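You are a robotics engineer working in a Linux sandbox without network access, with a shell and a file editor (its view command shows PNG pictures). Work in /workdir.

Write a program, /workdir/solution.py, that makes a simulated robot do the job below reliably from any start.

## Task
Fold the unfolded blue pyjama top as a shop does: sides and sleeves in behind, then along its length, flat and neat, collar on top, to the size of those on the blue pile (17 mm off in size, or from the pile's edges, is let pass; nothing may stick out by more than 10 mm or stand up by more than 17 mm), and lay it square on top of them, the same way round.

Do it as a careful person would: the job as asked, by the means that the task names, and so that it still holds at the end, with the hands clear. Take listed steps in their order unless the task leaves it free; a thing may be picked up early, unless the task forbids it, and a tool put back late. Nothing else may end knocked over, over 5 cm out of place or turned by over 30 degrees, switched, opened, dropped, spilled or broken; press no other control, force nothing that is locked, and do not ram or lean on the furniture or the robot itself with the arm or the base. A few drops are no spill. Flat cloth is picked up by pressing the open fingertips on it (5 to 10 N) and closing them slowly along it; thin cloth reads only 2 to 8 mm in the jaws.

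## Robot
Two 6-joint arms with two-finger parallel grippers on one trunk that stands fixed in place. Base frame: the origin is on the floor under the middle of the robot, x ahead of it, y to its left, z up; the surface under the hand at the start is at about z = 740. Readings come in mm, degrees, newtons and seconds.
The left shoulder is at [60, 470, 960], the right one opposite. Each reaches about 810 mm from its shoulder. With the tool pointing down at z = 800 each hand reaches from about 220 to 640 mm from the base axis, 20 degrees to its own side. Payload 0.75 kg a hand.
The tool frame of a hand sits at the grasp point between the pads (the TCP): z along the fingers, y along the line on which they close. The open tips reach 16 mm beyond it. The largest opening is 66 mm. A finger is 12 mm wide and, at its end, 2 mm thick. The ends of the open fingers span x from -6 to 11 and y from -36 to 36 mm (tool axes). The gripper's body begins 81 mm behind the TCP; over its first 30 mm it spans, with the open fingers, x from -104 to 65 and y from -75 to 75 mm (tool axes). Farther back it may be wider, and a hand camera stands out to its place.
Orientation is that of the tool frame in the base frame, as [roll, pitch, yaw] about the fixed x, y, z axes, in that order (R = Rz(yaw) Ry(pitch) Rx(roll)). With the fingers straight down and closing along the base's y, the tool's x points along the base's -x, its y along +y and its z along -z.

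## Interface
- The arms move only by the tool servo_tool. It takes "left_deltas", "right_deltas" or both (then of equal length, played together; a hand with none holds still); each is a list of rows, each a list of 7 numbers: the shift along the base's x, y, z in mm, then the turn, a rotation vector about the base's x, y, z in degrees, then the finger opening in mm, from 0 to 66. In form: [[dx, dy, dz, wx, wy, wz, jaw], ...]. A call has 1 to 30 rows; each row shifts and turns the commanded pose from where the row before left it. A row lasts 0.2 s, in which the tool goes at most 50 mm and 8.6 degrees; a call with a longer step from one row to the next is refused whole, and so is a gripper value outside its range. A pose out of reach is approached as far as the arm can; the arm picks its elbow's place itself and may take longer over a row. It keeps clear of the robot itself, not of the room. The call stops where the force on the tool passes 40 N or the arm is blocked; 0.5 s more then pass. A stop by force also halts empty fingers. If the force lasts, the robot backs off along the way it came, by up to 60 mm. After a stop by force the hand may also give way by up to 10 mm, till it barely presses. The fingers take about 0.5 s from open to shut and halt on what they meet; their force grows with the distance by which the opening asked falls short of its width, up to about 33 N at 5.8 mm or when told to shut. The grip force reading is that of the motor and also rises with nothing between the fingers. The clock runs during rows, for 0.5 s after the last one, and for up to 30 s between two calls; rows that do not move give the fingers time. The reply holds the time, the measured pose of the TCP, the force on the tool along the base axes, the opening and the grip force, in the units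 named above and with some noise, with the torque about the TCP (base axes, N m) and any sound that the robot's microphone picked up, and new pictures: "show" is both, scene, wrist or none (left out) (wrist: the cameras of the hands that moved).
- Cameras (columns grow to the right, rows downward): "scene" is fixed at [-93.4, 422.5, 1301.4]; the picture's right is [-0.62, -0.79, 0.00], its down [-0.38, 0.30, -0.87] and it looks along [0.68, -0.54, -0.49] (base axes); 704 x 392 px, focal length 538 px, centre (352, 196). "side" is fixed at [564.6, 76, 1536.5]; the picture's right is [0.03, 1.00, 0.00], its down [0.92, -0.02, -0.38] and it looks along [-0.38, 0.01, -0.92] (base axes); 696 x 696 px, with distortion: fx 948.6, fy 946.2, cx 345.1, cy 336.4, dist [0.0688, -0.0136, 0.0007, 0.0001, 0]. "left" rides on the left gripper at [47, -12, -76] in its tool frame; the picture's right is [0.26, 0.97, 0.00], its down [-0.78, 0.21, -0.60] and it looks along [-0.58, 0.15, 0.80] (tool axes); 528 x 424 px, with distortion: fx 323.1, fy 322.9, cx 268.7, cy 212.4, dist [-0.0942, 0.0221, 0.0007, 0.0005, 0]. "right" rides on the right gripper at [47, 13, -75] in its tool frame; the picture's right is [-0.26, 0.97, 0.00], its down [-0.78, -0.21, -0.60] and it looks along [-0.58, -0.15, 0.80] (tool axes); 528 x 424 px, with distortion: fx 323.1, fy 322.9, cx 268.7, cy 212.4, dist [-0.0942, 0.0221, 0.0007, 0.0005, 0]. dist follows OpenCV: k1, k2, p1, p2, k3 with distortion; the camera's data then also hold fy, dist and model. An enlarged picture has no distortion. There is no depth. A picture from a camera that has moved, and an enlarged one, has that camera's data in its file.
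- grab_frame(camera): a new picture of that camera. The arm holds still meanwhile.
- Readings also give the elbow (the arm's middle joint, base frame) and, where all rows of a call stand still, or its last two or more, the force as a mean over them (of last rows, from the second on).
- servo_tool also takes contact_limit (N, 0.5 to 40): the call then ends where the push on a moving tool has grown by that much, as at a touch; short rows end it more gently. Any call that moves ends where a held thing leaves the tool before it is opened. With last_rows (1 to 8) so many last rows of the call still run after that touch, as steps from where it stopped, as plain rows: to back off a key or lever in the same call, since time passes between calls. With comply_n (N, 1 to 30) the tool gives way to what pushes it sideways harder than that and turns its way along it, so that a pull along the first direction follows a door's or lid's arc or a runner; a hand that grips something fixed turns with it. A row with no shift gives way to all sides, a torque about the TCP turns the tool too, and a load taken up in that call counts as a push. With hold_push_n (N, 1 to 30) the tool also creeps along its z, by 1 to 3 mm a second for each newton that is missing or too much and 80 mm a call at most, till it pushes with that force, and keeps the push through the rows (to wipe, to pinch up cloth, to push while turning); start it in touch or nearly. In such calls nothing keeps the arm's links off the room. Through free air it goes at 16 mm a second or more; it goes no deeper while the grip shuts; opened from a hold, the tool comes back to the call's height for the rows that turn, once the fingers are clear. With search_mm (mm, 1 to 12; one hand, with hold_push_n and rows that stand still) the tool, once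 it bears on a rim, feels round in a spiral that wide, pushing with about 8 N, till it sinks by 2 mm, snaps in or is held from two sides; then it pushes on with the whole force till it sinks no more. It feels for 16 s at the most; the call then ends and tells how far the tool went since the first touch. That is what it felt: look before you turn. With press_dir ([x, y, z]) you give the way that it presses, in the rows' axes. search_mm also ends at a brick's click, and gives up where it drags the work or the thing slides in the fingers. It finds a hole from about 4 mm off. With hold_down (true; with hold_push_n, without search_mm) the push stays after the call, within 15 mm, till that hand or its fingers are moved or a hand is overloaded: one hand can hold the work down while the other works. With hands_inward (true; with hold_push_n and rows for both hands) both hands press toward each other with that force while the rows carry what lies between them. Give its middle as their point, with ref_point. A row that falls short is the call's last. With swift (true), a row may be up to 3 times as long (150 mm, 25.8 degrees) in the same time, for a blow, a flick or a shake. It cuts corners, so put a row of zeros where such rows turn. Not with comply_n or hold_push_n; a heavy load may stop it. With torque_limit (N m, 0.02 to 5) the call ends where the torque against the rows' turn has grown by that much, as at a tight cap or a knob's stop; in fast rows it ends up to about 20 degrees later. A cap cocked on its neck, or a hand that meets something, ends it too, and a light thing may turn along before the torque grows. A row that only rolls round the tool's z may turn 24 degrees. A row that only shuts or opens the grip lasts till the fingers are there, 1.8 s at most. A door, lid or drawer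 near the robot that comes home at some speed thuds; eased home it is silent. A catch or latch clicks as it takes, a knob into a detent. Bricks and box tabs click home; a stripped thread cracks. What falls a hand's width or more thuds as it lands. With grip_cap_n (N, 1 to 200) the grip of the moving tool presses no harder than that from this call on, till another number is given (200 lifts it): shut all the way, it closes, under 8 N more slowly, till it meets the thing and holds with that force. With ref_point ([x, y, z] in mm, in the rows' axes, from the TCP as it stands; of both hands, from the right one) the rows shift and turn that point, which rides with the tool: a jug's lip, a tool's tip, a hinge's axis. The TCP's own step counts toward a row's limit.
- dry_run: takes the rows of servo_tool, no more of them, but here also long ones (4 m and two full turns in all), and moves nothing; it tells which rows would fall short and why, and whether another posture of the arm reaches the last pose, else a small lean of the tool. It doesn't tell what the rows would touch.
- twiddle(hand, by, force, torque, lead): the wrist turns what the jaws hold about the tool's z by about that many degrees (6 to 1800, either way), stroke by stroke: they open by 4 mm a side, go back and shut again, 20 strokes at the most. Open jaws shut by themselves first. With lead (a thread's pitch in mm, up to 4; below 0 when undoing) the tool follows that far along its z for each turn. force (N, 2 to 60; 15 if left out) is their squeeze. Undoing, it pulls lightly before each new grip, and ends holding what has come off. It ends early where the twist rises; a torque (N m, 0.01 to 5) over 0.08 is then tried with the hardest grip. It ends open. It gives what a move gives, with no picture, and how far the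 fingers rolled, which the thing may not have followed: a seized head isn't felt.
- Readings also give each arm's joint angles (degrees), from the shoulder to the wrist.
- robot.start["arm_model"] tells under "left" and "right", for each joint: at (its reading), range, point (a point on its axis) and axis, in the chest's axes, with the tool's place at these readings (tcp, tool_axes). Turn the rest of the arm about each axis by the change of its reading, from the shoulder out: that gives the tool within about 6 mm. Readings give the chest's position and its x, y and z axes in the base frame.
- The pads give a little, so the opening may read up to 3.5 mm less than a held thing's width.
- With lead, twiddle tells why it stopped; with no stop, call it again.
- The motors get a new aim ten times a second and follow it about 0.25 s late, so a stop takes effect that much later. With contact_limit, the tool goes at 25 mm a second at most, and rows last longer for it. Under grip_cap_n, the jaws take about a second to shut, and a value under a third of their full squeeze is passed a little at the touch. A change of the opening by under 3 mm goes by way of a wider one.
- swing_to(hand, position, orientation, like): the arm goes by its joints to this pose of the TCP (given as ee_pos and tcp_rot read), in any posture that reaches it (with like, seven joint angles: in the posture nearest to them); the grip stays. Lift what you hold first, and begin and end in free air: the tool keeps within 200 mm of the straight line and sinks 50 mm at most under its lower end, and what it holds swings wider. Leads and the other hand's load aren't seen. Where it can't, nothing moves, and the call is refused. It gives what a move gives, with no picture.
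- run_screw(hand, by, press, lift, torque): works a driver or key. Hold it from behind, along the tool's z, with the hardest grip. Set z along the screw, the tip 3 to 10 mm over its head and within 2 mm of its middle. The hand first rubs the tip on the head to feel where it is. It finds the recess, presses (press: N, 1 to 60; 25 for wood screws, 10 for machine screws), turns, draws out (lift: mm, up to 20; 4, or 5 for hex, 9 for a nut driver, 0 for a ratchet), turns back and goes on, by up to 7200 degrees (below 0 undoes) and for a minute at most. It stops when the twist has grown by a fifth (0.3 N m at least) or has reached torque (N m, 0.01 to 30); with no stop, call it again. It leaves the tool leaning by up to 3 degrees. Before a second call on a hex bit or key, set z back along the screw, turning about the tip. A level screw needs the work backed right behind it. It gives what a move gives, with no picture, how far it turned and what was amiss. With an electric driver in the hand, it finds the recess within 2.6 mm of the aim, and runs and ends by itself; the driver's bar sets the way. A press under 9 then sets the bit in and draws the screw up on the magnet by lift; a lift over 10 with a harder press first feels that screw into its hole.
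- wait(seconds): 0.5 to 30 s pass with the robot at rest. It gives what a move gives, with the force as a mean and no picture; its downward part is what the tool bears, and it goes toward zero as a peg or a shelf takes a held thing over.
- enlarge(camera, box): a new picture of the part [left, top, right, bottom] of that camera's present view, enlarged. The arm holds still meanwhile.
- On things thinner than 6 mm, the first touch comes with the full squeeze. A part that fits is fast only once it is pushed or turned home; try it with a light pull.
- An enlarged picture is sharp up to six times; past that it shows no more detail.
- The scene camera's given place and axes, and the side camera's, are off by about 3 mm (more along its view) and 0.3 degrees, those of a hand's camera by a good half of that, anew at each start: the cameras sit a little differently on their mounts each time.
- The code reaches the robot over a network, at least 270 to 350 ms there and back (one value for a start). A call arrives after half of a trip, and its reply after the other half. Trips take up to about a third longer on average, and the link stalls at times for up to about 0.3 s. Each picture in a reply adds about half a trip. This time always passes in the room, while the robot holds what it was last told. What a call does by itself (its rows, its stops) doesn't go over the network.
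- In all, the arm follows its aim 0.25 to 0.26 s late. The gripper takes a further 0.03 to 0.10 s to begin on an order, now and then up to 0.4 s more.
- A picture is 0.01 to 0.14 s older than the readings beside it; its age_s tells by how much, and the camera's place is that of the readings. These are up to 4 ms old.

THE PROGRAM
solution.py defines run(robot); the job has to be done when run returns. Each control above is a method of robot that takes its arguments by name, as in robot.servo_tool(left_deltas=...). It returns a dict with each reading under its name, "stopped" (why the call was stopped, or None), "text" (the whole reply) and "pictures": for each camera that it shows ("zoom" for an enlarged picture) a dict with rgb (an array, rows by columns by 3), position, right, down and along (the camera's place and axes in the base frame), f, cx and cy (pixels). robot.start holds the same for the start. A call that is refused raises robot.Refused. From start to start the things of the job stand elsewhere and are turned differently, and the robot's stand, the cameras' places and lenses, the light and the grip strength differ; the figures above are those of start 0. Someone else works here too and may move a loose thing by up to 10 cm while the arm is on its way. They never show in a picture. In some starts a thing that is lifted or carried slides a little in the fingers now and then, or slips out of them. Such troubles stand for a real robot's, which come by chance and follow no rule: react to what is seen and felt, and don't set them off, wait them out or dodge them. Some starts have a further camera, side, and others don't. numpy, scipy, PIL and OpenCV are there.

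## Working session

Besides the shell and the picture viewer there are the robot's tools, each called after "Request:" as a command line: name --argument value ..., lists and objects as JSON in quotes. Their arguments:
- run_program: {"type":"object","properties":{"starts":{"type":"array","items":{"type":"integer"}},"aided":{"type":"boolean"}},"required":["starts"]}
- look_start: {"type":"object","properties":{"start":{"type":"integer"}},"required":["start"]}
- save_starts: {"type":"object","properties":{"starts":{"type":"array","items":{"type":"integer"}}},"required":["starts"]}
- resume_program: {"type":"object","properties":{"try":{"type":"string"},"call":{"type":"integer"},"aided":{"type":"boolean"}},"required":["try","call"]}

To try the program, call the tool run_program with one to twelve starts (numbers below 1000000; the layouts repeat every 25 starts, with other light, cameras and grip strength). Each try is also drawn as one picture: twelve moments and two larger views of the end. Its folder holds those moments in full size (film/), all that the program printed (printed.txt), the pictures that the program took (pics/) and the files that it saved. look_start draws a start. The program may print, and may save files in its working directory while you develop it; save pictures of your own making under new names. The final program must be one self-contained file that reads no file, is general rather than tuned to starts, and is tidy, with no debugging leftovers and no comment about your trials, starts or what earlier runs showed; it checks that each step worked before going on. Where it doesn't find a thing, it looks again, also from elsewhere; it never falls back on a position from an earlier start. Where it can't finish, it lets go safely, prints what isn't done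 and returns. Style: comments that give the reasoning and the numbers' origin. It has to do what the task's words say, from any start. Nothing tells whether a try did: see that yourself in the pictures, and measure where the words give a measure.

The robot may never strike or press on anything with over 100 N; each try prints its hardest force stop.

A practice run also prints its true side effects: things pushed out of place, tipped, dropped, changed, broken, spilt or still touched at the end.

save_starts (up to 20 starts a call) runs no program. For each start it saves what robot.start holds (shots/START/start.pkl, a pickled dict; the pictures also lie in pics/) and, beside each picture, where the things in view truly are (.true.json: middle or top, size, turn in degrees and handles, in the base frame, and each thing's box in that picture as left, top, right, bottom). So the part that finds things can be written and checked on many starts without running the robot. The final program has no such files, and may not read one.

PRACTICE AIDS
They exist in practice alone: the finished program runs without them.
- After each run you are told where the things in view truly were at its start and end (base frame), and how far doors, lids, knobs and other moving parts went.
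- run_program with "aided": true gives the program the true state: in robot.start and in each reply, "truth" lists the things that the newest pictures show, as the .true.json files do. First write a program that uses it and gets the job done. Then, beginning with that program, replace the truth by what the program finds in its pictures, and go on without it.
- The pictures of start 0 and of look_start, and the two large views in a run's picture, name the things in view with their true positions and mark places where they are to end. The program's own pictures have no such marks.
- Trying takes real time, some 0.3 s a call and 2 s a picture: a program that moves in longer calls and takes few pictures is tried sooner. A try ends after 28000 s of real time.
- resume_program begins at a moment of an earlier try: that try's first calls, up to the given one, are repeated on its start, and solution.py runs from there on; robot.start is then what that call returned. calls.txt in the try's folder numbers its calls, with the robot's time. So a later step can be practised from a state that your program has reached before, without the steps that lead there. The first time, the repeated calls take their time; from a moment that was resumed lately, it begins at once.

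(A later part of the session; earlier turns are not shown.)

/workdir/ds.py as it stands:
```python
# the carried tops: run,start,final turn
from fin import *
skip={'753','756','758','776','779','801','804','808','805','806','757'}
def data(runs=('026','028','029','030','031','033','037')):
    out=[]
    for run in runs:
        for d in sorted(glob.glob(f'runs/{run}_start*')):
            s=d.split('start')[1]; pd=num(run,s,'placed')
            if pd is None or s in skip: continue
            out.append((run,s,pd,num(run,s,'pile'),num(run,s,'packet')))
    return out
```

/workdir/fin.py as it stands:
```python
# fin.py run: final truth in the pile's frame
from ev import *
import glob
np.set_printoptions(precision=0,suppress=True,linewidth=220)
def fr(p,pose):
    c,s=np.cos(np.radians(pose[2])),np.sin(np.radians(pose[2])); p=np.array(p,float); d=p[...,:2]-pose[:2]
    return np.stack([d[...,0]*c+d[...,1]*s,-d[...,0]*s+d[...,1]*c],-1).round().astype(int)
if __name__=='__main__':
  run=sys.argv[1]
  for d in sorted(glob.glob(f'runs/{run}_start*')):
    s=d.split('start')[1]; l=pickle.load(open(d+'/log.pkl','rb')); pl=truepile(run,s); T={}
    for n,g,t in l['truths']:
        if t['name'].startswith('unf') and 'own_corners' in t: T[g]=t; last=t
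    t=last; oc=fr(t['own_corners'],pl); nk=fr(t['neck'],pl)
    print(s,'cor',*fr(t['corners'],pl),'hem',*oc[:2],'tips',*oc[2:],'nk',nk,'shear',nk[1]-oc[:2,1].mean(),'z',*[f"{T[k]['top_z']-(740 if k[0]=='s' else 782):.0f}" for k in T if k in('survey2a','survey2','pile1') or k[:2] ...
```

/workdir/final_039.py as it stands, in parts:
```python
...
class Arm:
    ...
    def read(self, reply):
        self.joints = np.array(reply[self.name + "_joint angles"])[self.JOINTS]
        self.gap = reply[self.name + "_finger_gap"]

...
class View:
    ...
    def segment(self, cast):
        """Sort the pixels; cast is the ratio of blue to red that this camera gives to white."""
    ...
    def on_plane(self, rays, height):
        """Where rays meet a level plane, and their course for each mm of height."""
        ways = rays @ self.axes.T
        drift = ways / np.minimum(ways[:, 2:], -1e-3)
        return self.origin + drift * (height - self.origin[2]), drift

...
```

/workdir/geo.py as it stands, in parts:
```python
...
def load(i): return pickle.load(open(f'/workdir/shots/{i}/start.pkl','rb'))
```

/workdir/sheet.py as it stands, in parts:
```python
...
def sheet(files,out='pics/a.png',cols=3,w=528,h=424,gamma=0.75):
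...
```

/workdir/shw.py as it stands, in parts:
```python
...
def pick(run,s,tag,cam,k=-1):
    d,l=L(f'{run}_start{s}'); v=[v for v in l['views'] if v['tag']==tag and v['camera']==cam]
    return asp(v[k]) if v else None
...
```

Request:
run_program --starts '[940,865,856,936,934,697,755,853,859,752,930,876]' --aided true

```text
start 940: the program ran to its end; ended at 183 s after 86 calls; force stops 0; side effects: none; picture: runs/041_start940/film.png
truly, at the start (base frame, mm): unfolded blue pyjama top middle [429.0, -21.0, 742.0], its own corners (two of the hem, then the upper outer ends) [[633.0, 179.0, 742.0], [683.0, -150.0, 742.0], [354.0, -288.0, 743.0], [277.0, 211.0, 743.0]], the middle of its top edge [228.0, -52.0, 742.0], 100% lying open; folded blue pyjama top middle [330.0, 440.0, 771.0], turned -83.0 degrees; folded blue pyjama top middle [330.0, 447.0, 750.0], turned -85.0 degrees
truly, at the end (base frame, mm): unfolded blue pyjama top middle [321.0, 439.0, 793.0], its own corners (two of the hem, then the upper outer ends) [[402.0, 515.0, 786.0], [412.0, 365.0, 787.0], [354.0, 498.0, 798.0], [347.0, 389.0, 787.0]], the middle of its top edge [428.0, 454.0, 783.0], 28% lying open; folded blue pyjama top middle [330.0, 440.0, 771.0], turned -83.0 degrees; folded blue pyjama top middle [330.0, 447.0, 750.0], turned -85.0 degrees; parcel leaflet middle [591.0, 470.0, 873.0], turned 90.0 degrees
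truly, parts that move: small brown box back top flap turns from 90 (shut) to 0 (open) degrees: 0 at the start, 0 to 0 on the way, 0 at the end; small brown box right top flap turns from 90 (shut) to 0 (open) degrees: -0 at the start, -0 to -0 on the way, -0 at the end; small brown box front top flap turns from 90 (shut) to 0 (open) degrees: 0 at the start, 0 to 0 on the way, 0 at the end; small brown box left top flap turns from 90 (shut) to 0 (open) degrees: 0 at the start, 0 to 0 on the way, 0 at the end; small brown box back wall turns from 90 (shut) to 0 (open) degrees: 178 at the start, 178 to 178 on the way, 178 at the end; small brown box left wall turns from 90 (shut) to 0 (open) degrees: 2 at the start, 2 to 2 on the way, 2 at the end; small brown box back bottom flap turns from 90 (shut) to 0 (open) degrees: 0 at the start, 0 to 0 on the way, 0 at the end; small brown box left bottom flap turns from 90 (shut) to 0 (open) degrees: 0 at the start, 0 to 0 on the way, 0 at the end
The folded top lies on the pile: it measures 224 by 192 mm, its edges within 8 mm of the pile's.

start 865: the program ran to its end; ended at 186 s after 86 calls; force stops 0; side effects: none; picture: runs/041_start865/film.png
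truly, at the start (base frame, mm): unfolded blue pyjama top middle [429.0, -21.0, 742.0], its own corners (two of the hem, then the upper outer ends) [[633.0, 178.0, 742.0], [683.0, -151.0, 742.0], [353.0, -288.0, 743.0], [277.0, 211.0, 743.0]], the middle of its top edge [228.0, -52.0, 742.0], 100% lying open; folded blue pyjama top middle [330.0, 440.0, 771.0], turned -83.0 degrees; folded blue pyjama top middle [330.0, 447.0, 750.0], turned -85.0 degrees
truly, at the end (base frame, mm): unfolded blue pyjama top middle [310.0, 441.0, 792.0], its own corners (two of the hem, then the upper outer ends) [[391.0, 523.0, 788.0], [400.0, 365.0, 787.0], [354.0, 484.0, 793.0], [335.0, 395.0, 787.0]], the middle of its top edge [420.0, 442.0, 783.0], 29% lying open; folded blue pyjama top middle [330.0, 440.0, 771.0], turned -83.0 degrees; folded blue pyjama top middle [330.0, 447.0, 750.0], turned -85.0 degrees; parcel leaflet middle [591.0, 470.0, 873.0], turned 90.0 degrees
truly, parts that move: small brown box back top flap turns from 90 (shut) to 0 (open) degrees: 0 at the start, 0 to 0 on the way, 0 at the end; small brown box right top flap turns from 90 (shut) to 0 (open) degrees: -0 at the start, -0 to -0 on the way, -0 at the end; small brown box front top flap turns from 90 (shut) to 0 (open) degrees: 0 at the start, 0 to 0 on the way, 0 at the end; small brown box left top flap turns from 90 (shut) to 0 (open) degrees: 0 at the start, 0 to 0 on the way, 0 at the end; small brown box back wall turns from 90 (shut) to 0 (open) degrees: 178 at the start, 178 to 178 on the way, 178 at the end; small brown box left wall turns from 90 (shut) to 0 (open) degrees: 2 at the start, 2 to 2 on the way, 2 at the end; small brown box back bottom flap turns from 90 (shut)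 to 0 (open) degrees: 0 at the start, 0 to 0 on the way, 0 at the end
The folded top lies on the pile: it measures 225 by 191 mm, its edges within 15 mm of the pile's.

start 856: the program ran to its end; ended at 190 s after 86 calls; force stops 0; side effects: none; picture: runs/041_start856/film.png
truly, at the start (base frame, mm): unfolded blue pyjama top middle [432.0, -68.0, 742.0], its own corners (two of the hem, then the upper outer ends) [[646.0, 121.0, 742.0], [679.0, -210.0, 742.0], [343.0, -330.0, 743.0], [292.0, 172.0, 743.0]], the middle of its top edge [230.0, -88.0, 742.0], 100% lying open; folded blue pyjama top middle [356.0, 394.0, 771.0], turned -96.0 degrees; folded blue pyjama top middle [354.0, 392.0, 750.0], turned -99.0 degrees
truly, at the end (base frame, mm): unfolded blue pyjama top middle [343.0, 397.0, 793.0], its own corners (two of the hem, then the upper outer ends) [[430.0, 469.0, 787.0], [419.0, 314.0, 787.0], [386.0, 440.0, 797.0], [362.0, 346.0, 789.0]], the middle of its top edge [456.0, 389.0, 783.0], 28% lying open; folded blue pyjama top middle [356.0, 394.0, 771.0], turned -96.0 degrees; folded blue pyjama top middle [354.0, 392.0, 750.0], turned -99.0 degrees; parcel leaflet middle [641.0, 420.0, 873.0], turned 90.0 degrees
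truly, parts that move: small brown box left top flap turns from 90 (shut) to 0 (open) degrees: 0 at the start, 0 to 0 on the way, 0 at the end; small brown box front top flap turns from 90 (shut) to 0 (open) degrees: 0 at the start, 0 to 0 on the way, 0 at the end; small brown box back top flap turns from 90 (shut) to 0 (open) degrees: 0 at the start, 0 to 0 on the way, 0 at the end; small brown box right top flap turns from 90 (shut) to 0 (open) degrees: -0 at the start, -0 to -0 on the way, -0 at the end; small brown box back wall turns from 90 (shut) to 0 (open) degrees: 178 at the start, 178 to 178 on the way, 178 at the end; small brown box left wall turns from 90 (shut) to 0 (open) degrees: 2 at the start, 2 to 2 on the way, 2 at the end; small brown box back bottom flap turns from 90 (shut) to 0 (open) degrees: 0 at the start, 0 to 0 on the way, 0 at the end; small brown box left bottom flap turns from 90 (shut) to 0 (open) degrees: 0 at the start, 0 to 0 on the way, 0 at the end
The folded top lies on the pile: it measures 228 by 186 mm, its edges within 1 mm of the pile's.

start 936: the program ran to its end; ended at 182 s after 86 calls; force stops 0; side effects: none; picture: runs/041_start936/film.png
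truly, at the start (base frame, mm): unfolded blue pyjama top middle [457.0, -65.0, 742.0], its own corners (two of the hem, then the upper outer ends) [[678.0, 116.0, 742.0], [698.0, -216.0, 742.0], [358.0, -324.0, 743.0], [327.0, 180.0, 743.0]], the middle of its top edge [254.0, -77.0, 742.0], 100% lying open; folded blue pyjama top middle [358.0, 376.0, 771.0], turned -96.0 degrees
truly, at the end (base frame, mm): unfolded blue pyjama top middle [345.0, 376.0, 794.0], its own corners (two of the hem, then the upper outer ends) [[434.0, 424.0, 783.0], [416.0, 281.0, 788.0], [391.0, 420.0, 800.0], [359.0, 337.0, 787.0]], the middle of its top edge [452.0, 361.0, 783.0], 28% lying open; folded blue pyjama top middle [358.0, 376.0, 771.0], turned -96.0 degrees; folded blue pyjama top middle [356.0, 374.0, 750.0], turned -99.0 degrees; parcel leaflet middle [641.0, 420.0, 873.0], turned 90.0 degrees
truly, parts that move: small brown box left top flap turns from 90 (shut) to 0 (open) degrees: 0 at the start, 0 to 0 on the way, 0 at the end; small brown box back top flap turns from 90 (shut) to 0 (open) degrees: 0 at the start, 0 to 0 on the way, 0 at the end; small brown box front top flap turns from 90 (shut) to 0 (open) degrees: 0 at the start, 0 to 0 on the way, 0 at the end; small brown box right top flap turns from 90 (shut) to 0 (open) degrees: -0 at the start, -0 to -0 on the way, -0 at the end; small brown box back wall turns from 90 (shut) to 0 (open) degrees: 178 at the start, 178 to 178 on the way, 178 at the end; small brown box left wall turns from 90 (shut) to 0 (open) degrees: 2 at the start, 2 to 2 on the way, 2 at the end; small brown box back bottom flap turns from 90 (shut) to 0 (open) degrees: 0 at the start, 0 to 0 on the way, 0 at the end; small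 brown box left bottom flap turns from 90 (shut) to 0 (open) degrees: 0 at the start, 0 to 0 on the way, 0 at the end
The folded top lies on the pile: it measures 221 by 190 mm, its edges within 7 mm of the pile's.

start 934: the program ran to its end; ended at 184 s after 86 calls; force stops 0; side effects: none; picture: runs/041_start934/film.png
truly, at the start (base frame, mm): unfolded blue pyjama top middle [420.0, -13.0, 742.0], its own corners (two of the hem, then the upper outer ends) [[630.0, 180.0, 742.0], [669.0, -151.0, 742.0], [336.0, -277.0, 743.0], [276.0, 224.0, 743.0]], the middle of its top edge [219.0, -37.0, 742.0], 100% lying open; folded blue pyjama top middle [333.0, 405.0, 771.0], turned -71.0 degrees; folded blue pyjama top middle [331.0, 411.0, 750.0], turned -74.0 degrees
truly, at the end (base frame, mm): unfolded blue pyjama top middle [323.0, 398.0, 793.0], its own corners (two of the hem, then the upper outer ends) [[358.0, 492.0, 786.0], [427.0, 356.0, 787.0], [345.0, 450.0, 795.0], [365.0, 368.0, 787.0]], the middle of its top edge [425.0, 436.0, 783.0], 29% lying open; folded blue pyjama top middle [333.0, 405.0, 771.0], turned -71.0 degrees; folded blue pyjama top middle [331.0, 411.0, 750.0], turned -74.0 degrees; parcel leaflet middle [591.0, 470.0, 873.0], turned 90.0 degrees
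truly, parts that move: small brown box back top flap turns from 90 (shut) to 0 (open) degrees: 0 at the start, 0 to 0 on the way, 0 at the end; small brown box right top flap turns from 90 (shut) to 0 (open) degrees: -0 at the start, -0 to -0 on the way, -0 at the end; small brown box front top flap turns from 90 (shut) to 0 (open) degrees: 0 at the start, 0 to 0 on the way, 0 at the end; small brown box back wall turns from 90 (shut) to 0 (open) degrees: 178 at the start, 178 to 178 on the way, 178 at the end; small brown box left top flap turns from 90 (shut) to 0 (open) degrees: 0 at the start, 0 to 0 on the way, 0 at the end; small brown box left wall turns from 90 (shut) to 0 (open) degrees: 2 at the start, 2 to 2 on the way, 2 at the end; small brown box back bottom flap turns from 90 (shut) to 0 (open) degrees: 0 at the start, 0 to 0 on the way, 0 at the end; small brown box left bottom flap turns from 90 (shut) to 0 (open) degrees: 0 at the start, 0 to 0 on the way, 0 at the end
The folded top lies on the pile: it measures 222 by 194 mm, its edges within 10 mm of the pile's.

start 697: the program ran to its end; ended at 177 s after 86 calls; force stops 0; side effects: none; picture: runs/041_start697/film.png
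truly, at the start (base frame, mm): unfolded blue pyjama top middle [413.0, -42.0, 742.0], its own corners (two of the hem, then the upper outer ends) [[635.0, 138.0, 742.0], [653.0, -195.0, 742.0], [312.0, -300.0, 743.0], [285.0, 204.0, 743.0]], the middle of its top edge [210.0, -53.0, 742.0], 100% lying open; folded blue pyjama top middle [337.0, 385.0, 771.0], turned -84.0 degrees; folded blue pyjama top middle [337.0, 392.0, 750.0], turned -86.0 degrees
truly, at the end (base frame, mm): unfolded blue pyjama top middle [326.0, 387.0, 794.0], its own corners (two of the hem, then the upper outer ends) [[394.0, 467.0, 787.0], [420.0, 321.0, 787.0], [355.0, 453.0, 799.0], [333.0, 344.0, 786.0]], the middle of its top edge [433.0, 409.0, 783.0], 27% lying open; folded blue pyjama top middle [337.0, 385.0, 771.0], turned -84.0 degrees; folded blue pyjama top middle [337.0, 392.0, 750.0], turned -86.0 degrees; parcel leaflet middle [591.0, 470.0, 873.0], turned 90.0 degrees
truly, parts that move: small brown box back top flap turns from 90 (shut) to 0 (open) degrees: 0 at the start, 0 to 0 on the way, 0 at the end; small brown box right top flap turns from 90 (shut) to 0 (open) degrees: -0 at the start, -0 to -0 on the way, -0 at the end; small brown box front top flap turns from 90 (shut) to 0 (open) degrees: 0 at the start, 0 to 0 on the way, 0 at the end; small brown box left top flap turns from 90 (shut) to 0 (open) degrees: 0 at the start, 0 to 0 on the way, 0 at the end; small brown box back wall turns from 90 (shut) to 0 (open) degrees: 178 at the start, 178 to 178 on the way, 178 at the end; small brown box left wall turns from 90 (shut) to 0 (open) degrees: 2 at the start, 2 to 2 on the way, 2 at the end; small brown box back bottom flap turns from 90 (shut)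 to 0 (open) degrees: 0 at the start, 0 to 0 on the way, 0 at the end
The folded top lies on the pile: it measures 223 by 191 mm, its edges within 7 mm of the pile's.

start 755: the program ran to its end; ended at 180 s after 86 calls; force stops 0; side effects: none; picture: runs/041_start755/film.png
truly, at the start (base frame, mm): unfolded blue pyjama top middle [416.0, -10.0, 742.0], its own corners (two of the hem, then the upper outer ends) [[628.0, 181.0, 742.0], [664.0, -150.0, 742.0], [331.0, -272.0, 742.0], [275.0, 229.0, 743.0]], the middle of its top edge [214.0, -32.0, 742.0], 100% lying open; folded blue pyjama top middle [323.0, 401.0, 771.0], turned -70.0 degrees; folded blue pyjama top middle [321.0, 405.0, 750.0], turned -73.0 degrees; parcel leaflet middle [591.0, 470.0, 873.0], turned 90.0 degrees
truly, at the end (base frame, mm): unfolded blue pyjama top middle [305.0, 394.0, 793.0], its own corners (two of the hem, then the upper outer ends) [[370.0, 479.0, 788.0], [406.0, 337.0, 787.0], [336.0, 451.0, 799.0], [339.0, 352.0, 789.0]], the middle of its top edge [411.0, 418.0, 783.0], 28% lying open; folded blue pyjama top middle [323.0, 401.0, 771.0], turned -70.0 degrees; folded blue pyjama top middle [321.0, 405.0, 750.0], turned -73.0 degrees; parcel leaflet middle [591.0, 470.0, 873.0], turned 90.0 degrees
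truly, parts that move: small brown box back top flap turns from 90 (shut) to 0 (open) degrees: 0 at the start, 0 to 0 on the way, 0 at the end; small brown box right top flap turns from 90 (shut) to 0 (open) degrees: -0 at the start, -0 to -0 on the way, -0 at the end; small brown box front top flap turns from 90 (shut) to 0 (open) degrees: 0 at the start, 0 to 0 on the way, 0 at the end; small brown box left top flap turns from 90 (shut) to 0 (open) degrees: 0 at the start, 0 to 0 on the way, 0 at the end; small brown box back wall turns from 90 (shut) to 0 (open) degrees: 178 at the start, 178 to 178 on the way, 178 at the end; small brown box left wall turns from 90 (shut) to 0 (open) degrees: 2 at the start, 2 to 2 on the way, 2 at the end; small brown box back bottom flap turns from 90 (shut) to 0 (open) degrees: 0 at the start, 0 to 0 on the way, 0 at the end
The folded top lies on the pile: it measures 222 by 191 mm, its edges within 14 mm of the pile's.

start 853: the program ran to its end; ended at 181 s after 86 calls; force stops 0; side effects: none; picture: runs/041_start853/film.png
truly, at the start (base frame, mm): unfolded blue pyjama top middle [467.0, -88.0, 742.0], its own corners (two of the hem, then the upper outer ends) [[709.0, 63.0, 742.0], [687.0, -269.0, 742.0], [336.0, -332.0, 743.0], [369.0, 171.0, 743.0]], the middle of its top edge [264.0, -75.0, 742.0], 100% lying open; folded blue pyjama top middle [356.0, 378.0, 771.0], turned -82.0 degrees; folded blue pyjama top middle [356.0, 386.0, 750.0], turned -84.0 degrees
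truly, at the end (base frame, mm): unfolded blue pyjama top middle [346.0, 378.0, 793.0], its own corners (two of the hem, then the upper outer ends) [[421.0, 464.0, 791.0], [442.0, 314.0, 787.0], [381.0, 432.0, 794.0], [374.0, 332.0, 789.0]], the middle of its top edge [452.0, 383.0, 783.0], 28% lying open; folded blue pyjama top middle [356.0, 378.0, 771.0], turned -82.0 degrees; folded blue pyjama top middle [356.0, 386.0, 750.0], turned -84.0 degrees; parcel leaflet middle [641.0, 420.0, 873.0], turned 90.0 degrees
truly, parts that move: small brown box back top flap turns from 90 (shut) to 0 (open) degrees: 0 at the start, 0 to 0 on the way, 0 at the end; small brown box front top flap turns from 90 (shut) to 0 (open) degrees: 0 at the start, 0 to 0 on the way, 0 at the end; small brown box right top flap turns from 90 (shut) to 0 (open) degrees: -0 at the start, -0 to -0 on the way, -0 at the end; small brown box left top flap turns from 90 (shut) to 0 (open) degrees: 0 at the start, 0 to 0 on the way, 0 at the end; small brown box back wall turns from 90 (shut) to 0 (open) degrees: 178 at the start, 178 to 178 on the way, 178 at the end; small brown box left wall turns from 90 (shut) to 0 (open) degrees: 2 at the start, 2 to 2 on the way, 2 at the end; small brown box back bottom flap turns from 90 (shut) to 0 (open) degrees: 0 at the start, 0 to 0 on the way, 0 at the end
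The folded top lies on the pile: it measures 222 by 188 mm, its edges within 4 mm of the pile's.

start 859: the program ran to its end; ended at 178 s after 86 calls; force stops 0; side effects: none; picture: runs/041_start859/film.png
truly, at the start (base frame, mm): unfolded blue pyjama top middle [420.0, -13.0, 742.0], its own corners (two of the hem, then the upper outer ends) [[630.0, 180.0, 742.0], [669.0, -151.0, 742.0], [336.0, -277.0, 743.0], [276.0, 224.0, 743.0]], the middle of its top edge [219.0, -37.0, 742.0], 100% lying open; folded blue pyjama top middle [333.0, 405.0, 771.0], turned -71.0 degrees; folded blue pyjama top middle [331.0, 411.0, 750.0], turned -74.0 degrees
truly, at the end (base frame, mm): unfolded blue pyjama top middle [319.0, 402.0, 794.0], its own corners (two of the hem, then the upper outer ends) [[378.0, 495.0, 787.0], [420.0, 353.0, 787.0], [346.0, 462.0, 799.0], [356.0, 356.0, 796.0]], the middle of its top edge [422.0, 423.0, 783.0], 27% lying open; folded blue pyjama top middle [333.0, 405.0, 771.0], turned -71.0 degrees; folded blue pyjama top middle [331.0, 411.0, 750.0], turned -74.0 degrees; parcel leaflet middle [591.0, 470.0, 873.0], turned 90.0 degrees
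truly, parts that move: small brown box back top flap turns from 90 (shut) to 0 (open) degrees: 0 at the start, 0 to 0 on the way, 0 at the end; small brown box right top flap turns from 90 (shut) to 0 (open) degrees: -0 at the start, -0 to -0 on the way, -0 at the end; small brown box front top flap turns from 90 (shut) to 0 (open) degrees: 0 at the start, 0 to 0 on the way, 0 at the end; small brown box left top flap turns from 90 (shut) to 0 (open) degrees: 0 at the start, 0 to 0 on the way, 0 at the end; small brown box back wall turns from 90 (shut) to 0 (open) degrees: 178 at the start, 178 to 178 on the way, 178 at the end; small brown box left wall turns from 90 (shut) to 0 (open) degrees: 2 at the start, 2 to 2 on the way, 2 at the end; small brown box back bottom flap turns from 90 (shut) to 0 (open) degrees: 0 at the start, 0 to 0 on the way, 0 at the end; small brown box left bottom flap turns from 90 (shut) to 0 (open) degrees: 0 at the start, 0 to 0 on the way, 0 at the end
The folded top lies on the pile: it measures 220 by 183 mm, its edges within 6 mm of the pile's.

start 752: the program ran to its end; ended at 184 s after 86 calls; force stops 0; side effects: none; picture: runs/041_start752/film.png
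truly, at the start (base frame, mm): unfolded blue pyjama top middle [437.0, -27.0, 742.0], its own corners (two of the hem, then the upper outer ends) [[647.0, 166.0, 742.0], [687.0, -164.0, 742.0], [354.0, -291.0, 743.0], [292.0, 210.0, 743.0]], the middle of its top edge [236.0, -52.0, 742.0], 100% lying open; folded blue pyjama top middle [332.0, 406.0, 771.0], turned -115.0 degrees; folded blue pyjama top middle [330.0, 415.0, 750.0], turned -118.0 degrees; parcel leaflet middle [591.0, 470.0, 873.0], turned 90.0 degrees
truly, at the end (base frame, mm): unfolded blue pyjama top middle [321.0, 412.0, 793.0], its own corners (two of the hem, then the upper outer ends) [[421.0, 421.0, 787.0], [356.0, 301.0, 788.0], [374.0, 444.0, 795.0], [314.0, 351.0, 795.0]], the middle of its top edge [417.0, 362.0, 783.0], 27% lying open; folded blue pyjama top middle [332.0, 406.0, 771.0], turned -115.0 degrees; folded blue pyjama top middle [330.0, 415.0, 750.0], turned -118.0 degrees; parcel leaflet middle [591.0, 470.0, 873.0], turned 90.0 degrees
truly, parts that move: small brown box back top flap turns from 90 (shut) to 0 (open) degrees: 0 at the start, 0 to 0 on the way, 0 at the end; small brown box right top flap turns from 90 (shut) to 0 (open) degrees: -0 at the start, -0 to -0 on the way, -0 at the end; small brown box front top flap turns from 90 (shut) to 0 (open) degrees: 0 at the start, 0 to 0 on the way, 0 at the end; small brown box left top flap turns from 90 (shut) to 0 (open) degrees: 0 at the start, 0 to 0 on the way, 0 at the end; small brown box back wall turns from 90 (shut) to 0 (open) degrees: 178 at the start, 178 to 178 on the way, 178 at the end; small brown box left wall turns from 90 (shut) to 0 (open) degrees: 2 at the start, 2 to 2 on the way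, 2 at the end; small brown box back bottom flap turns from 90 (shut) to 0 (open) degrees: 0 at the start, 0 to 0 on the way, 0 at the end
The folded top lies on the pile: it measures 222 by 180 mm, its edges within 3 mm of the pile's.

start 930: the program ran to its end; ended at 185 s after 86 calls; force stops 0; side effects: none; picture: runs/041_start930/film.png
truly, at the start (base frame, mm): unfolded blue pyjama top middle [416.0, -10.0, 742.0], its own corners (two of the hem, then the upper outer ends) [[628.0, 181.0, 742.0], [664.0, -150.0, 742.0], [331.0, -272.0, 742.0], [275.0, 229.0, 743.0]], the middle of its top edge [214.0, -32.0, 742.0], 100% lying open; folded blue pyjama top middle [323.0, 401.0, 771.0], turned -70.0 degrees; folded blue pyjama top middle [321.0, 405.0, 750.0], turned -73.0 degrees; parcel leaflet middle [591.0, 470.0, 873.0], turned 90.0 degrees
truly, at the end (base frame, mm): unfolded blue pyjama top middle [311.0, 396.0, 793.0], its own corners (two of the hem, then the upper outer ends) [[360.0, 491.0, 786.0], [420.0, 351.0, 787.0], [336.0, 448.0, 791.0], [335.0, 370.0, 786.0]], the middle of its top edge [414.0, 440.0, 783.0], 30% lying open; folded blue pyjama top middle [323.0, 401.0, 771.0], turned -70.0 degrees; folded blue pyjama top middle [321.0, 405.0, 750.0], turned -73.0 degrees; parcel leaflet middle [591.0, 470.0, 873.0], turned 90.0 degrees
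truly, parts that move: small brown box back top flap turns from 90 (shut) to 0 (open) degrees: 0 at the start, 0 to 0 on the way, 0 at the end; small brown box right top flap turns from 90 (shut) to 0 (open) degrees: -0 at the start, -0 to -0 on the way, -0 at the end; small brown box front top flap turns from 90 (shut) to 0 (open) degrees: 0 at the start, 0 to 0 on the way, 0 at the end; small brown box left top flap turns from 90 (shut) to 0 (open) degrees: 0 at the start, 0 to 0 on the way, 0 at the end; small brown box left wall turns from 90 (shut) to 0 (open) degrees: 2 at the start, 2 to 2 on the way, 2 at the end; small brown box back wall turns from 90 (shut) to 0 (open) degrees: 178 at the start, 178 to 178 on the way, 178 at the end; small brown box left bottom flap turns from 90 (shut) to 0 (open) degrees: 0 at the start, 0 to 0 on the way, 0 at the end; small brown box back bottom flap turns from 90 (shut) to 0 (open) degrees: 0 at the start, 0 to 0 on the way, 0 at the end
The folded top lies on the pile: it measures 225 by 199 mm, its edges within 10 mm of the pile's.

start 876: the program ran to its end; ended at 183 s after 86 calls; force stops 0; side effects: none; picture: runs/041_start876/film.png
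truly, at the start (base frame, mm): unfolded blue pyjama top middle [436.0, -69.0, 742.0], its own corners (two of the hem, then the upper outer ends) [[628.0, 142.0, 742.0], [697.0, -184.0, 742.0], [376.0, -339.0, 743.0], [273.0, 154.0, 742.0]], the middle of its top edge [238.0, -110.0, 742.0], 100% lying open; folded blue pyjama top middle [328.0, 397.0, 771.0], turned -67.0 degrees; folded blue pyjama top middle [325.0, 400.0, 750.0], turned -70.0 degrees; parcel leaflet middle [591.0, 420.0, 873.0], turned 90.0 degrees
truly, at the end (base frame, mm): unfolded blue pyjama top middle [322.0, 398.0, 794.0], its own corners (two of the hem, then the upper outer ends) [[360.0, 502.0, 792.0], [428.0, 366.0, 786.0], [340.0, 458.0, 793.0], [366.0, 375.0, 787.0]], the middle of its top edge [421.0, 448.0, 783.0], 29% lying open; folded blue pyjama top middle [328.0, 397.0, 771.0], turned -67.0 degrees; folded blue pyjama top middle [325.0, 400.0, 750.0], turned -70.0 degrees; parcel leaflet middle [591.0, 420.0, 873.0], turned 90.0 degrees
truly, parts that move: small brown box back top flap turns from 90 (shut) to 0 (open) degrees: 0 at the start, 0 to 0 on the way, 0 at the end; small brown box right top flap turns from 90 (shut) to 0 (open) degrees: -0 at the start, -0 to -0 on the way, -0 at the end; small brown box left top flap turns from 90 (shut) to 0 (open) degrees: 0 at the start, 0 to 0 on the way, 0 at the end; small brown box front top flap turns from 90 (shut) to 0 (open) degrees: 0 at the start, 0 to 0 on the way, 0 at the end; small brown box left wall turns from 90 (shut) to 0 (open) degrees: 2 at the start, 2 to 2 on the way, 2 at the end; small brown box back wall turns from 90 (shut) to 0 (open) degrees: 178 at the start, 178 to 178 on the way, 178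 at the end; small brown box left bottom flap turns from 90 (shut) to 0 (open) degrees: 0 at the start, 0 to 0 on the way, 0 at the end; small brown box back bottom flap turns from 90 (shut) to 0 (open) degrees: 0 at the start, 0 to 0 on the way, 0 at the end
The folded top lies on the pile: it measures 227 by 190 mm, its edges within 8 mm of the pile's.
```

```bash
cd /workdir && cp final_039.py solution.py && cat > t_st.py <<'EOF'
from ds import *
ims=[]
for s in sys.argv[2:]:
    pl=num('041',s,'pile'); print(s,num('041',s,'placed'),num('041',s,'packet'))
    for k in (0,1,2,3,4,5,6):
        p=pick('041',s,f'st{k}','right')
        ims.append(lab(own(p,np.r_[pl[0]+70*np.sin(np.radians(pl[2]))*(k<3)*(3-k)*.6,pl[1]-70*np.cos(np.radians(pl[2]))*(k<3)*(3-k)*.6,pl[2]],760 if k<2 else 790,r=(160,170)),f'{s} {k}') if sys.argv[1]=='td' else lab(p['rgb'][:300,100:440].copy(),f'{s} {k}'))
sheet(ims,cols=7,w=270,h=250)
EOF
python3 t_st.py raw 865 755 856 876 930
```

```text
865 [ -8.   2.  -7. 225. 191.] [412. -29.  -2. 224. 196.]
755 [ -9.  -3.  -7. 222. 190.] [418. -19.  -0. 226. 186.]
856 [ -1.  -0.   1. 228. 186.] [422. -52.  -1. 226. 186.]
876 [  4.   2.   4. 227. 190.] [424. -66.  -2. 228. 188.]
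930 [ -2.  -0.   3. 225. 199.] [420. -24.   0. 219. 190.]
```

View /workdir/pics/a.png

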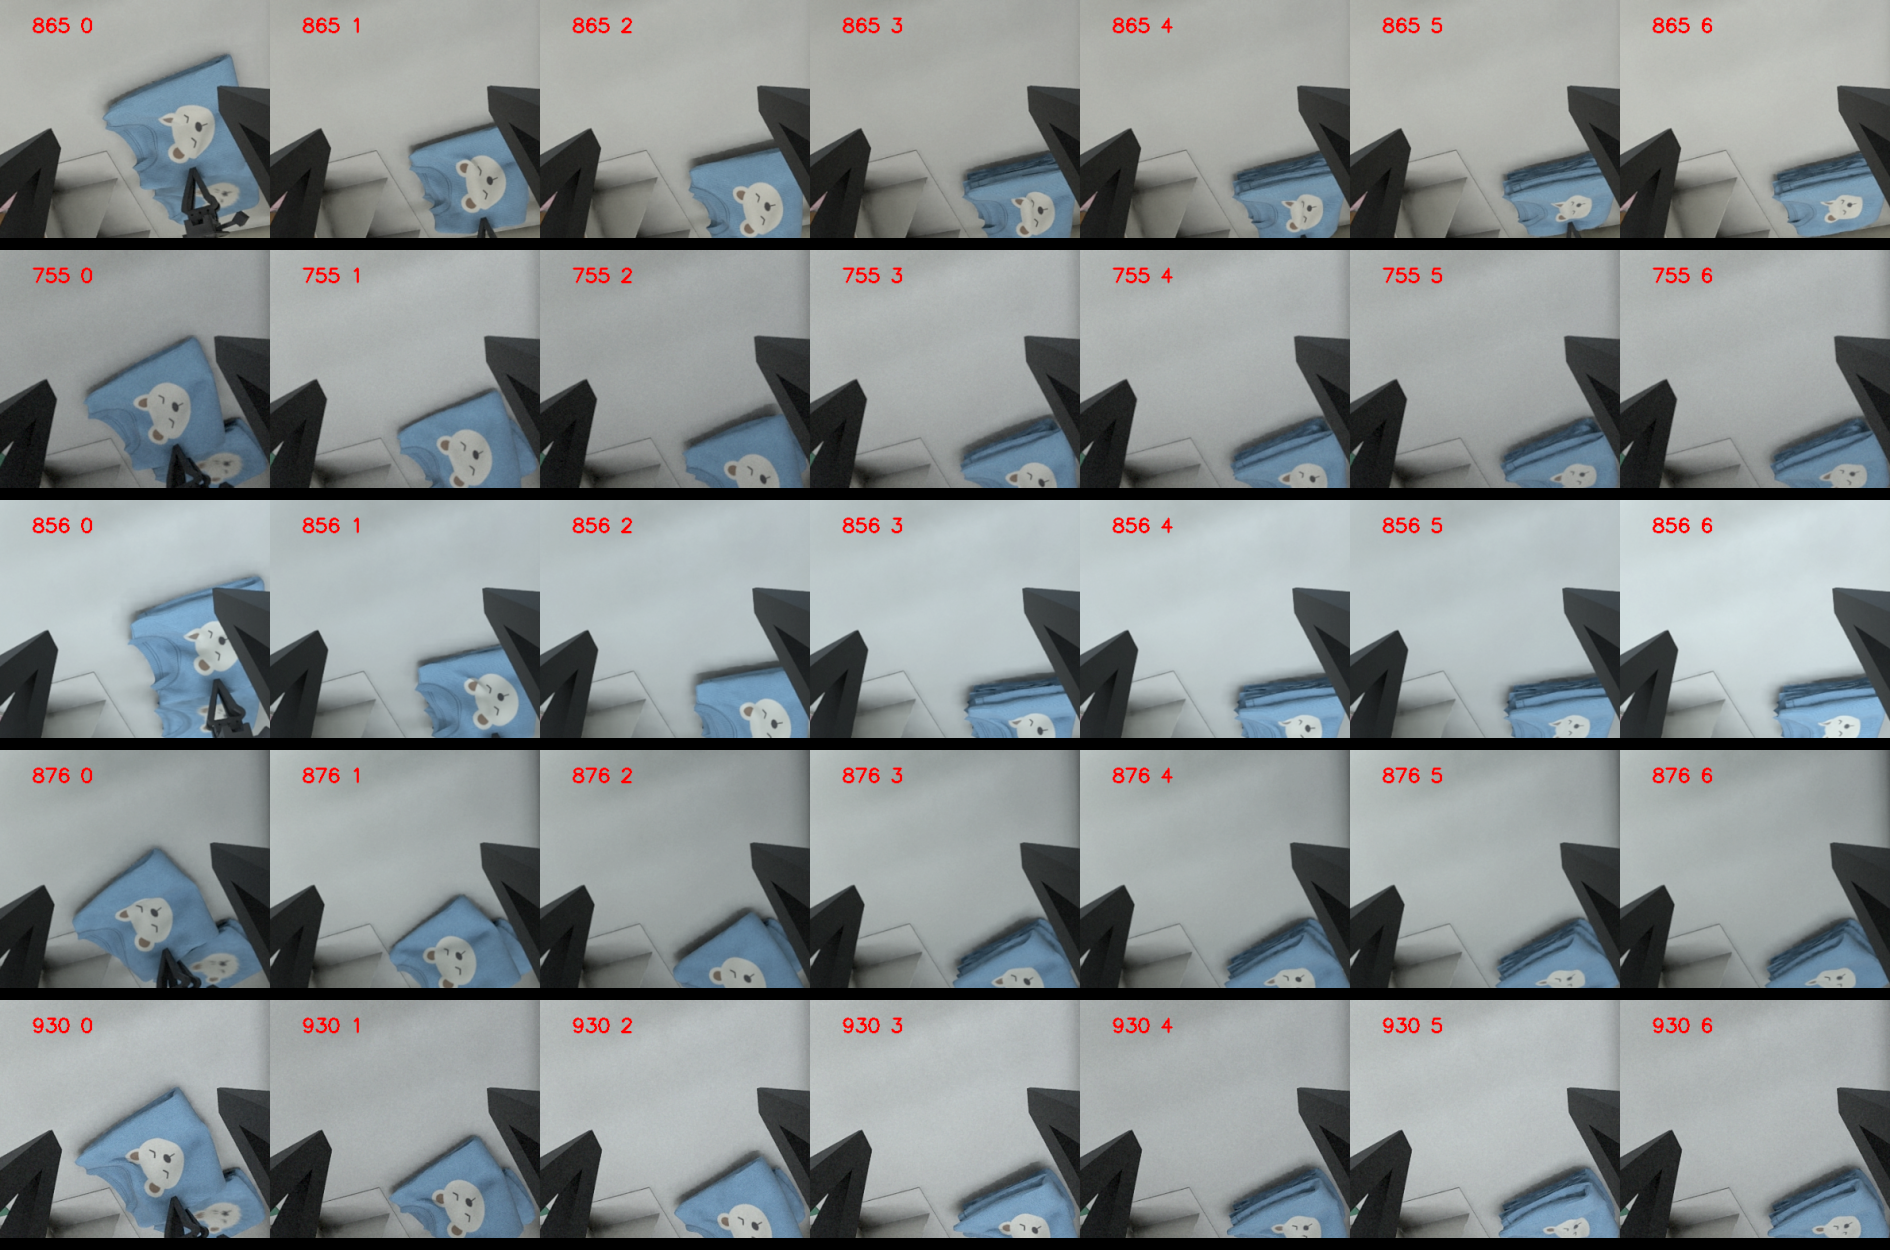

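```bash
cd /workdir && cat > t_b3.py <<'EOF'
from ds import *
import pickle
g={}; exec(open('final_039.py').read(),g)
np.set_printoptions(precision=1,suppress=True,linewidth=200)
def view_of(l,tag,cam,k=-1):
    v=[v for v in l['views'] if v['tag']==tag and v['camera']==cam][k]
    w=g['View'].__new__(g['View']); w.__dict__.update(v); w.arm=None; w.segment(l['cast'][cam]); return w
rows=[]; ims=[]
D=sorted(data(('041',)),key=lambda r:r[2][2])
for run,s,pd,pl,pk in D:
    l=pickle.load(open(f'runs/{run}_start{s}/log.pkl','rb')); row=[pd[2],pd[0],pl[2]]
    for k,z in ((0,750),(1,750),(2,765)):
      for cam in ('right',):
        w=view_of(l,f'st{k}',cam)
        P=w.on_plane(w.edge,z)[0]; O=w.on_plane(w.edge+w.outward,z)[0]-P
        uv=g['own_points'](P,pl); o=g['own_points'](O,[0,0,pl[2]]); o/=np.linalg.norm(o,axis=1)[:,None]
        m=(o[:,1]<-0.8)&(uv[:,1]<-100)
        try:
            for _ in range(3):
                a,b=np.polyfit(uv[m,0],uv[m,1],1); m&=np.abs(uv[:,1]-a*uv[:,0]-b)<8
            row+=[np.degrees(a),b,uv[m,0].max()]
        except Exception: row+=[np.nan]*3
        T=[t_ for n,g_,t_ in l['truths'] if g_==f'st{k}' and t_['name'].startswith('unf')]
        row+=list(g['own_points'](T[-1]['centre'],pl))[:1]
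    rows.append(row); print(s,np.array(row))
    for k,z in ((1,750),):
        ims.append(lab(own(pick(run,s,f'st{k}','right'),np.r_[g['place_points']([0,-110],pl),pl[2]],z,r=(170,130)),f'{s} {pd[2]:.0f}'))
R=np.array(rows); print(np.corrcoef(R[~np.isnan(R).any(1)].T)[0].round(2).tolist())
sheet(ims,cols=6,w=290,h=380)
EOF
python3 t_b3.py
```

```text
865 [ -7.3  -8.4   6.8   nan   nan   nan -13.3 -53.5 -82.1  87.9 -18.3 -48.5 -65.9  77.9 -16.8]
755 [  -7.1   -8.8   18.6  -22.4 -318.4  -97.5  -24.    -8.  -171.4   75.3  -23.    -9.3 -119.8   73.   -24.8]
859 [  -4.1   -5.    19.    76.3 -135.3 -101.5   -8.7   -5.8 -173.1   80.7   -7.4   -0.1 -131.1   83.1   -9.5]
853 [  -2.7   -1.2    7.6    nan    nan    nan  -11.4    9.  -148.6  106.1  -10.3   -1.8 -124.5   89.3   -9.8]
752 [  -2.3   -1.2  -25.6   19.4 -279.1  136.2   44.1  -10.9 -100.7  529.3   -7.   -41.6  -62.3   85.9  -10.7]
940 [  -1.5    1.     6.8    nan    nan    nan   -5.5    5.5 -177.   113.3   -5.9    1.5 -137.7   79.6   -7.4]
936 [  -0.    -3.2   -6.8   32.  -329.9  115.9   -9.   -47.8  -81.9   98.   -16.9  -41.2  -65.4   91.   -19. ]
856 [   0.6   -0.9   -7.3    nan    nan    nan   -7.6    7.3 -168.1  100.3  -14.8    nan    nan    nan  -17.4]
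934 [   0.8   -1.2   18.9  -20.9 -333.8  -99.9   -5.5    4.9 -174.1   95.3   -5.6    2.8 -135.8   86.8   -5.9]
930 [   2.8   -2.3   18.8   -8.2 -304.8  -95.9  -17.     5.4 -173.2  108.9  -16.9    5.  -129.1  106.   -18.2]
697 [   3.     0.6    5.6    nan    nan    nan   -7.7   10.4 -168.7  102.   -10.     1.1 -121.    80.   -14.2]
876 [   3.7    3.7   22.6    nan    nan    nan   -3.1    5.2 -171.7  107.     0.1   25.6 -158.8  114.3   -3.6]
[1.0, 0.81, -0.04, -0.16, -0.35, 0.1, 0.04, 0.06, 0.12, -0.02, 0.25, 0.1, -0.0, 0.91, 0.3]/workdir/t_b3.py:20: RankWarning: Polyfit may be poorly conditioned
  a,b=np.polyfit(uv[m,0],uv[m,1],1); m&=np.abs(uv[:,1]-a*uv[:,0]-b)<8
/workdir/t_b3.py:20: RankWarning: Polyfit may be poorly conditioned
  a,b=np.polyfit(uv[m,0],uv[m,1],1); m&=np.abs(uv[:,1]-a*uv[:,0]-b)<8
/workdir/t_b3.py:20: RankWarning: Polyfit may be poorly conditioned
  a,b=np.polyfit(uv[m,0],uv[m,1],1); m&=np.abs(uv[:,1]-a*uv[:,0]-b)<8
/workdir/t_b3.py:20: RankWarning: Polyfit may be poorly conditioned
  a,b=np.polyfit(uv[m,0],uv[m,1],1); m&=np.abs(uv[:,1]-a*uv[:,0]-b)<8
/workdir/t_b3.py:20: RankWarning: Polyfit may be poorly conditioned
  a,b=np.polyfit(uv[m,0],uv[m,1],1); m&=np.abs(uv[:,1]-a*uv[:,0]-b)<8
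/workdir/t_b3.py:20: RankWarning: Polyfit may be poorly conditioned
  a,b=np.polyfit(uv[m,0],uv[m,1],1); m&=np.abs(uv[:,1]-a*uv[:,0]-b)<8
/workdir/t_b3.py:20: RankWarning: Polyfit may be poorly conditioned
  a,b=np.polyfit(uv[m,0],uv[m,1],1); m&=np.abs(uv[:,1]-a*uv[:,0]-b)<8
/workdir/t_b3.py:20: RankWarning: Polyfit may be poorly conditioned
  a,b=np.polyfit(uv[m,0],uv[m,1],1); m&=np.abs(uv[:,1]-a*uv[:,0]-b)<8
/workdir/t_b3.py:20: RankWarning: Polyfit may be poorly conditioned
  a,b=np.polyfit(uv[m,0],uv[m,1],1); m&=np.abs(uv[:,1]-a*uv[:,0]-b)<8
/workdir/t_b3.py:20: RankWarning: Polyfit may be poorly conditioned
  a,b=np.polyfit(uv[m,0],uv[m,1],1); m&=np.abs(uv[:,1]-a*uv[:,0]-b)<8
/workdir/t_b3.py:20: RankWarning: Polyfit may be poorly conditioned
  a,b=np.polyfit(uv[m,0],uv[m,1],1); m&=np.abs(uv[:,1]-a*uv[:,0]-b)<8
/workdir/t_b3.py:20: RankWarning: Polyfit may be poorly conditioned
  a,b=np.polyfit(uv[m,0],uv[m,1],1); m&=np.abs(uv[:,1]-a*uv[:,0]-b)<8
/workdir/t_b3.py:20: RankWarning: Polyfit may be poorly conditioned
  a,b=np.polyfit(uv[m,0],uv[m,1],1); m&=np.abs(uv[:,1]-a*uv[:,0]-b)<8
/workdir/t_b3.py:20: RankWarning: Polyfit may be poorly conditioned
  a,b=np.polyfit(uv[m,0],uv[m,1],1); m&=np.abs(uv[:,1]-a*uv[:,0]-b)<8
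/workdir/t_b3.py:20: RankWarning: Polyfit may be poorly conditioned
  a,b=np.polyfit(uv[m,0],uv[m,1],1); m&=np.abs(uv[:,1]-a*uv[:,0]-b)<8
/workdir/t_b3.py:20: RankWarning: Polyfit may be poorly conditioned
  a,b=np.polyfit(uv[m,0],uv[m,1],1); m&=np.abs(uv[:,1]-a*uv[:,0]-b)<8
/workdir/t_b3.py:20: RankWarning: Polyfit may be poorly conditioned
  a,b=np.polyfit(uv[m,0],uv[m,1],1); m&=np.abs(uv[:,1]-a*uv[:,0]-b)<8
/workdir/t_b3.py:20: RankWarning: Polyfit may be poorly conditioned
  a,b=np.polyfit(uv[m,0],uv[m,1],1); m&=np.abs(uv[:,1]-a*uv[:,0]-b)<8
/workdir/t_b3.py:20: RankWarning: Polyfit may be poorly conditioned
  a,b=np.polyfit(uv[m,0],uv[m,1],1); m&=np.abs(uv[:,1]-a*uv[:,0]-b)<8
/workdir/t_b3.py:20: RankWarning: Polyfit may be poorly conditioned
  a,b=np.polyfit(uv[m,0],uv[m,1],1); m&=np.abs(uv[:,1]-a*uv[:,0]-b)<8
```

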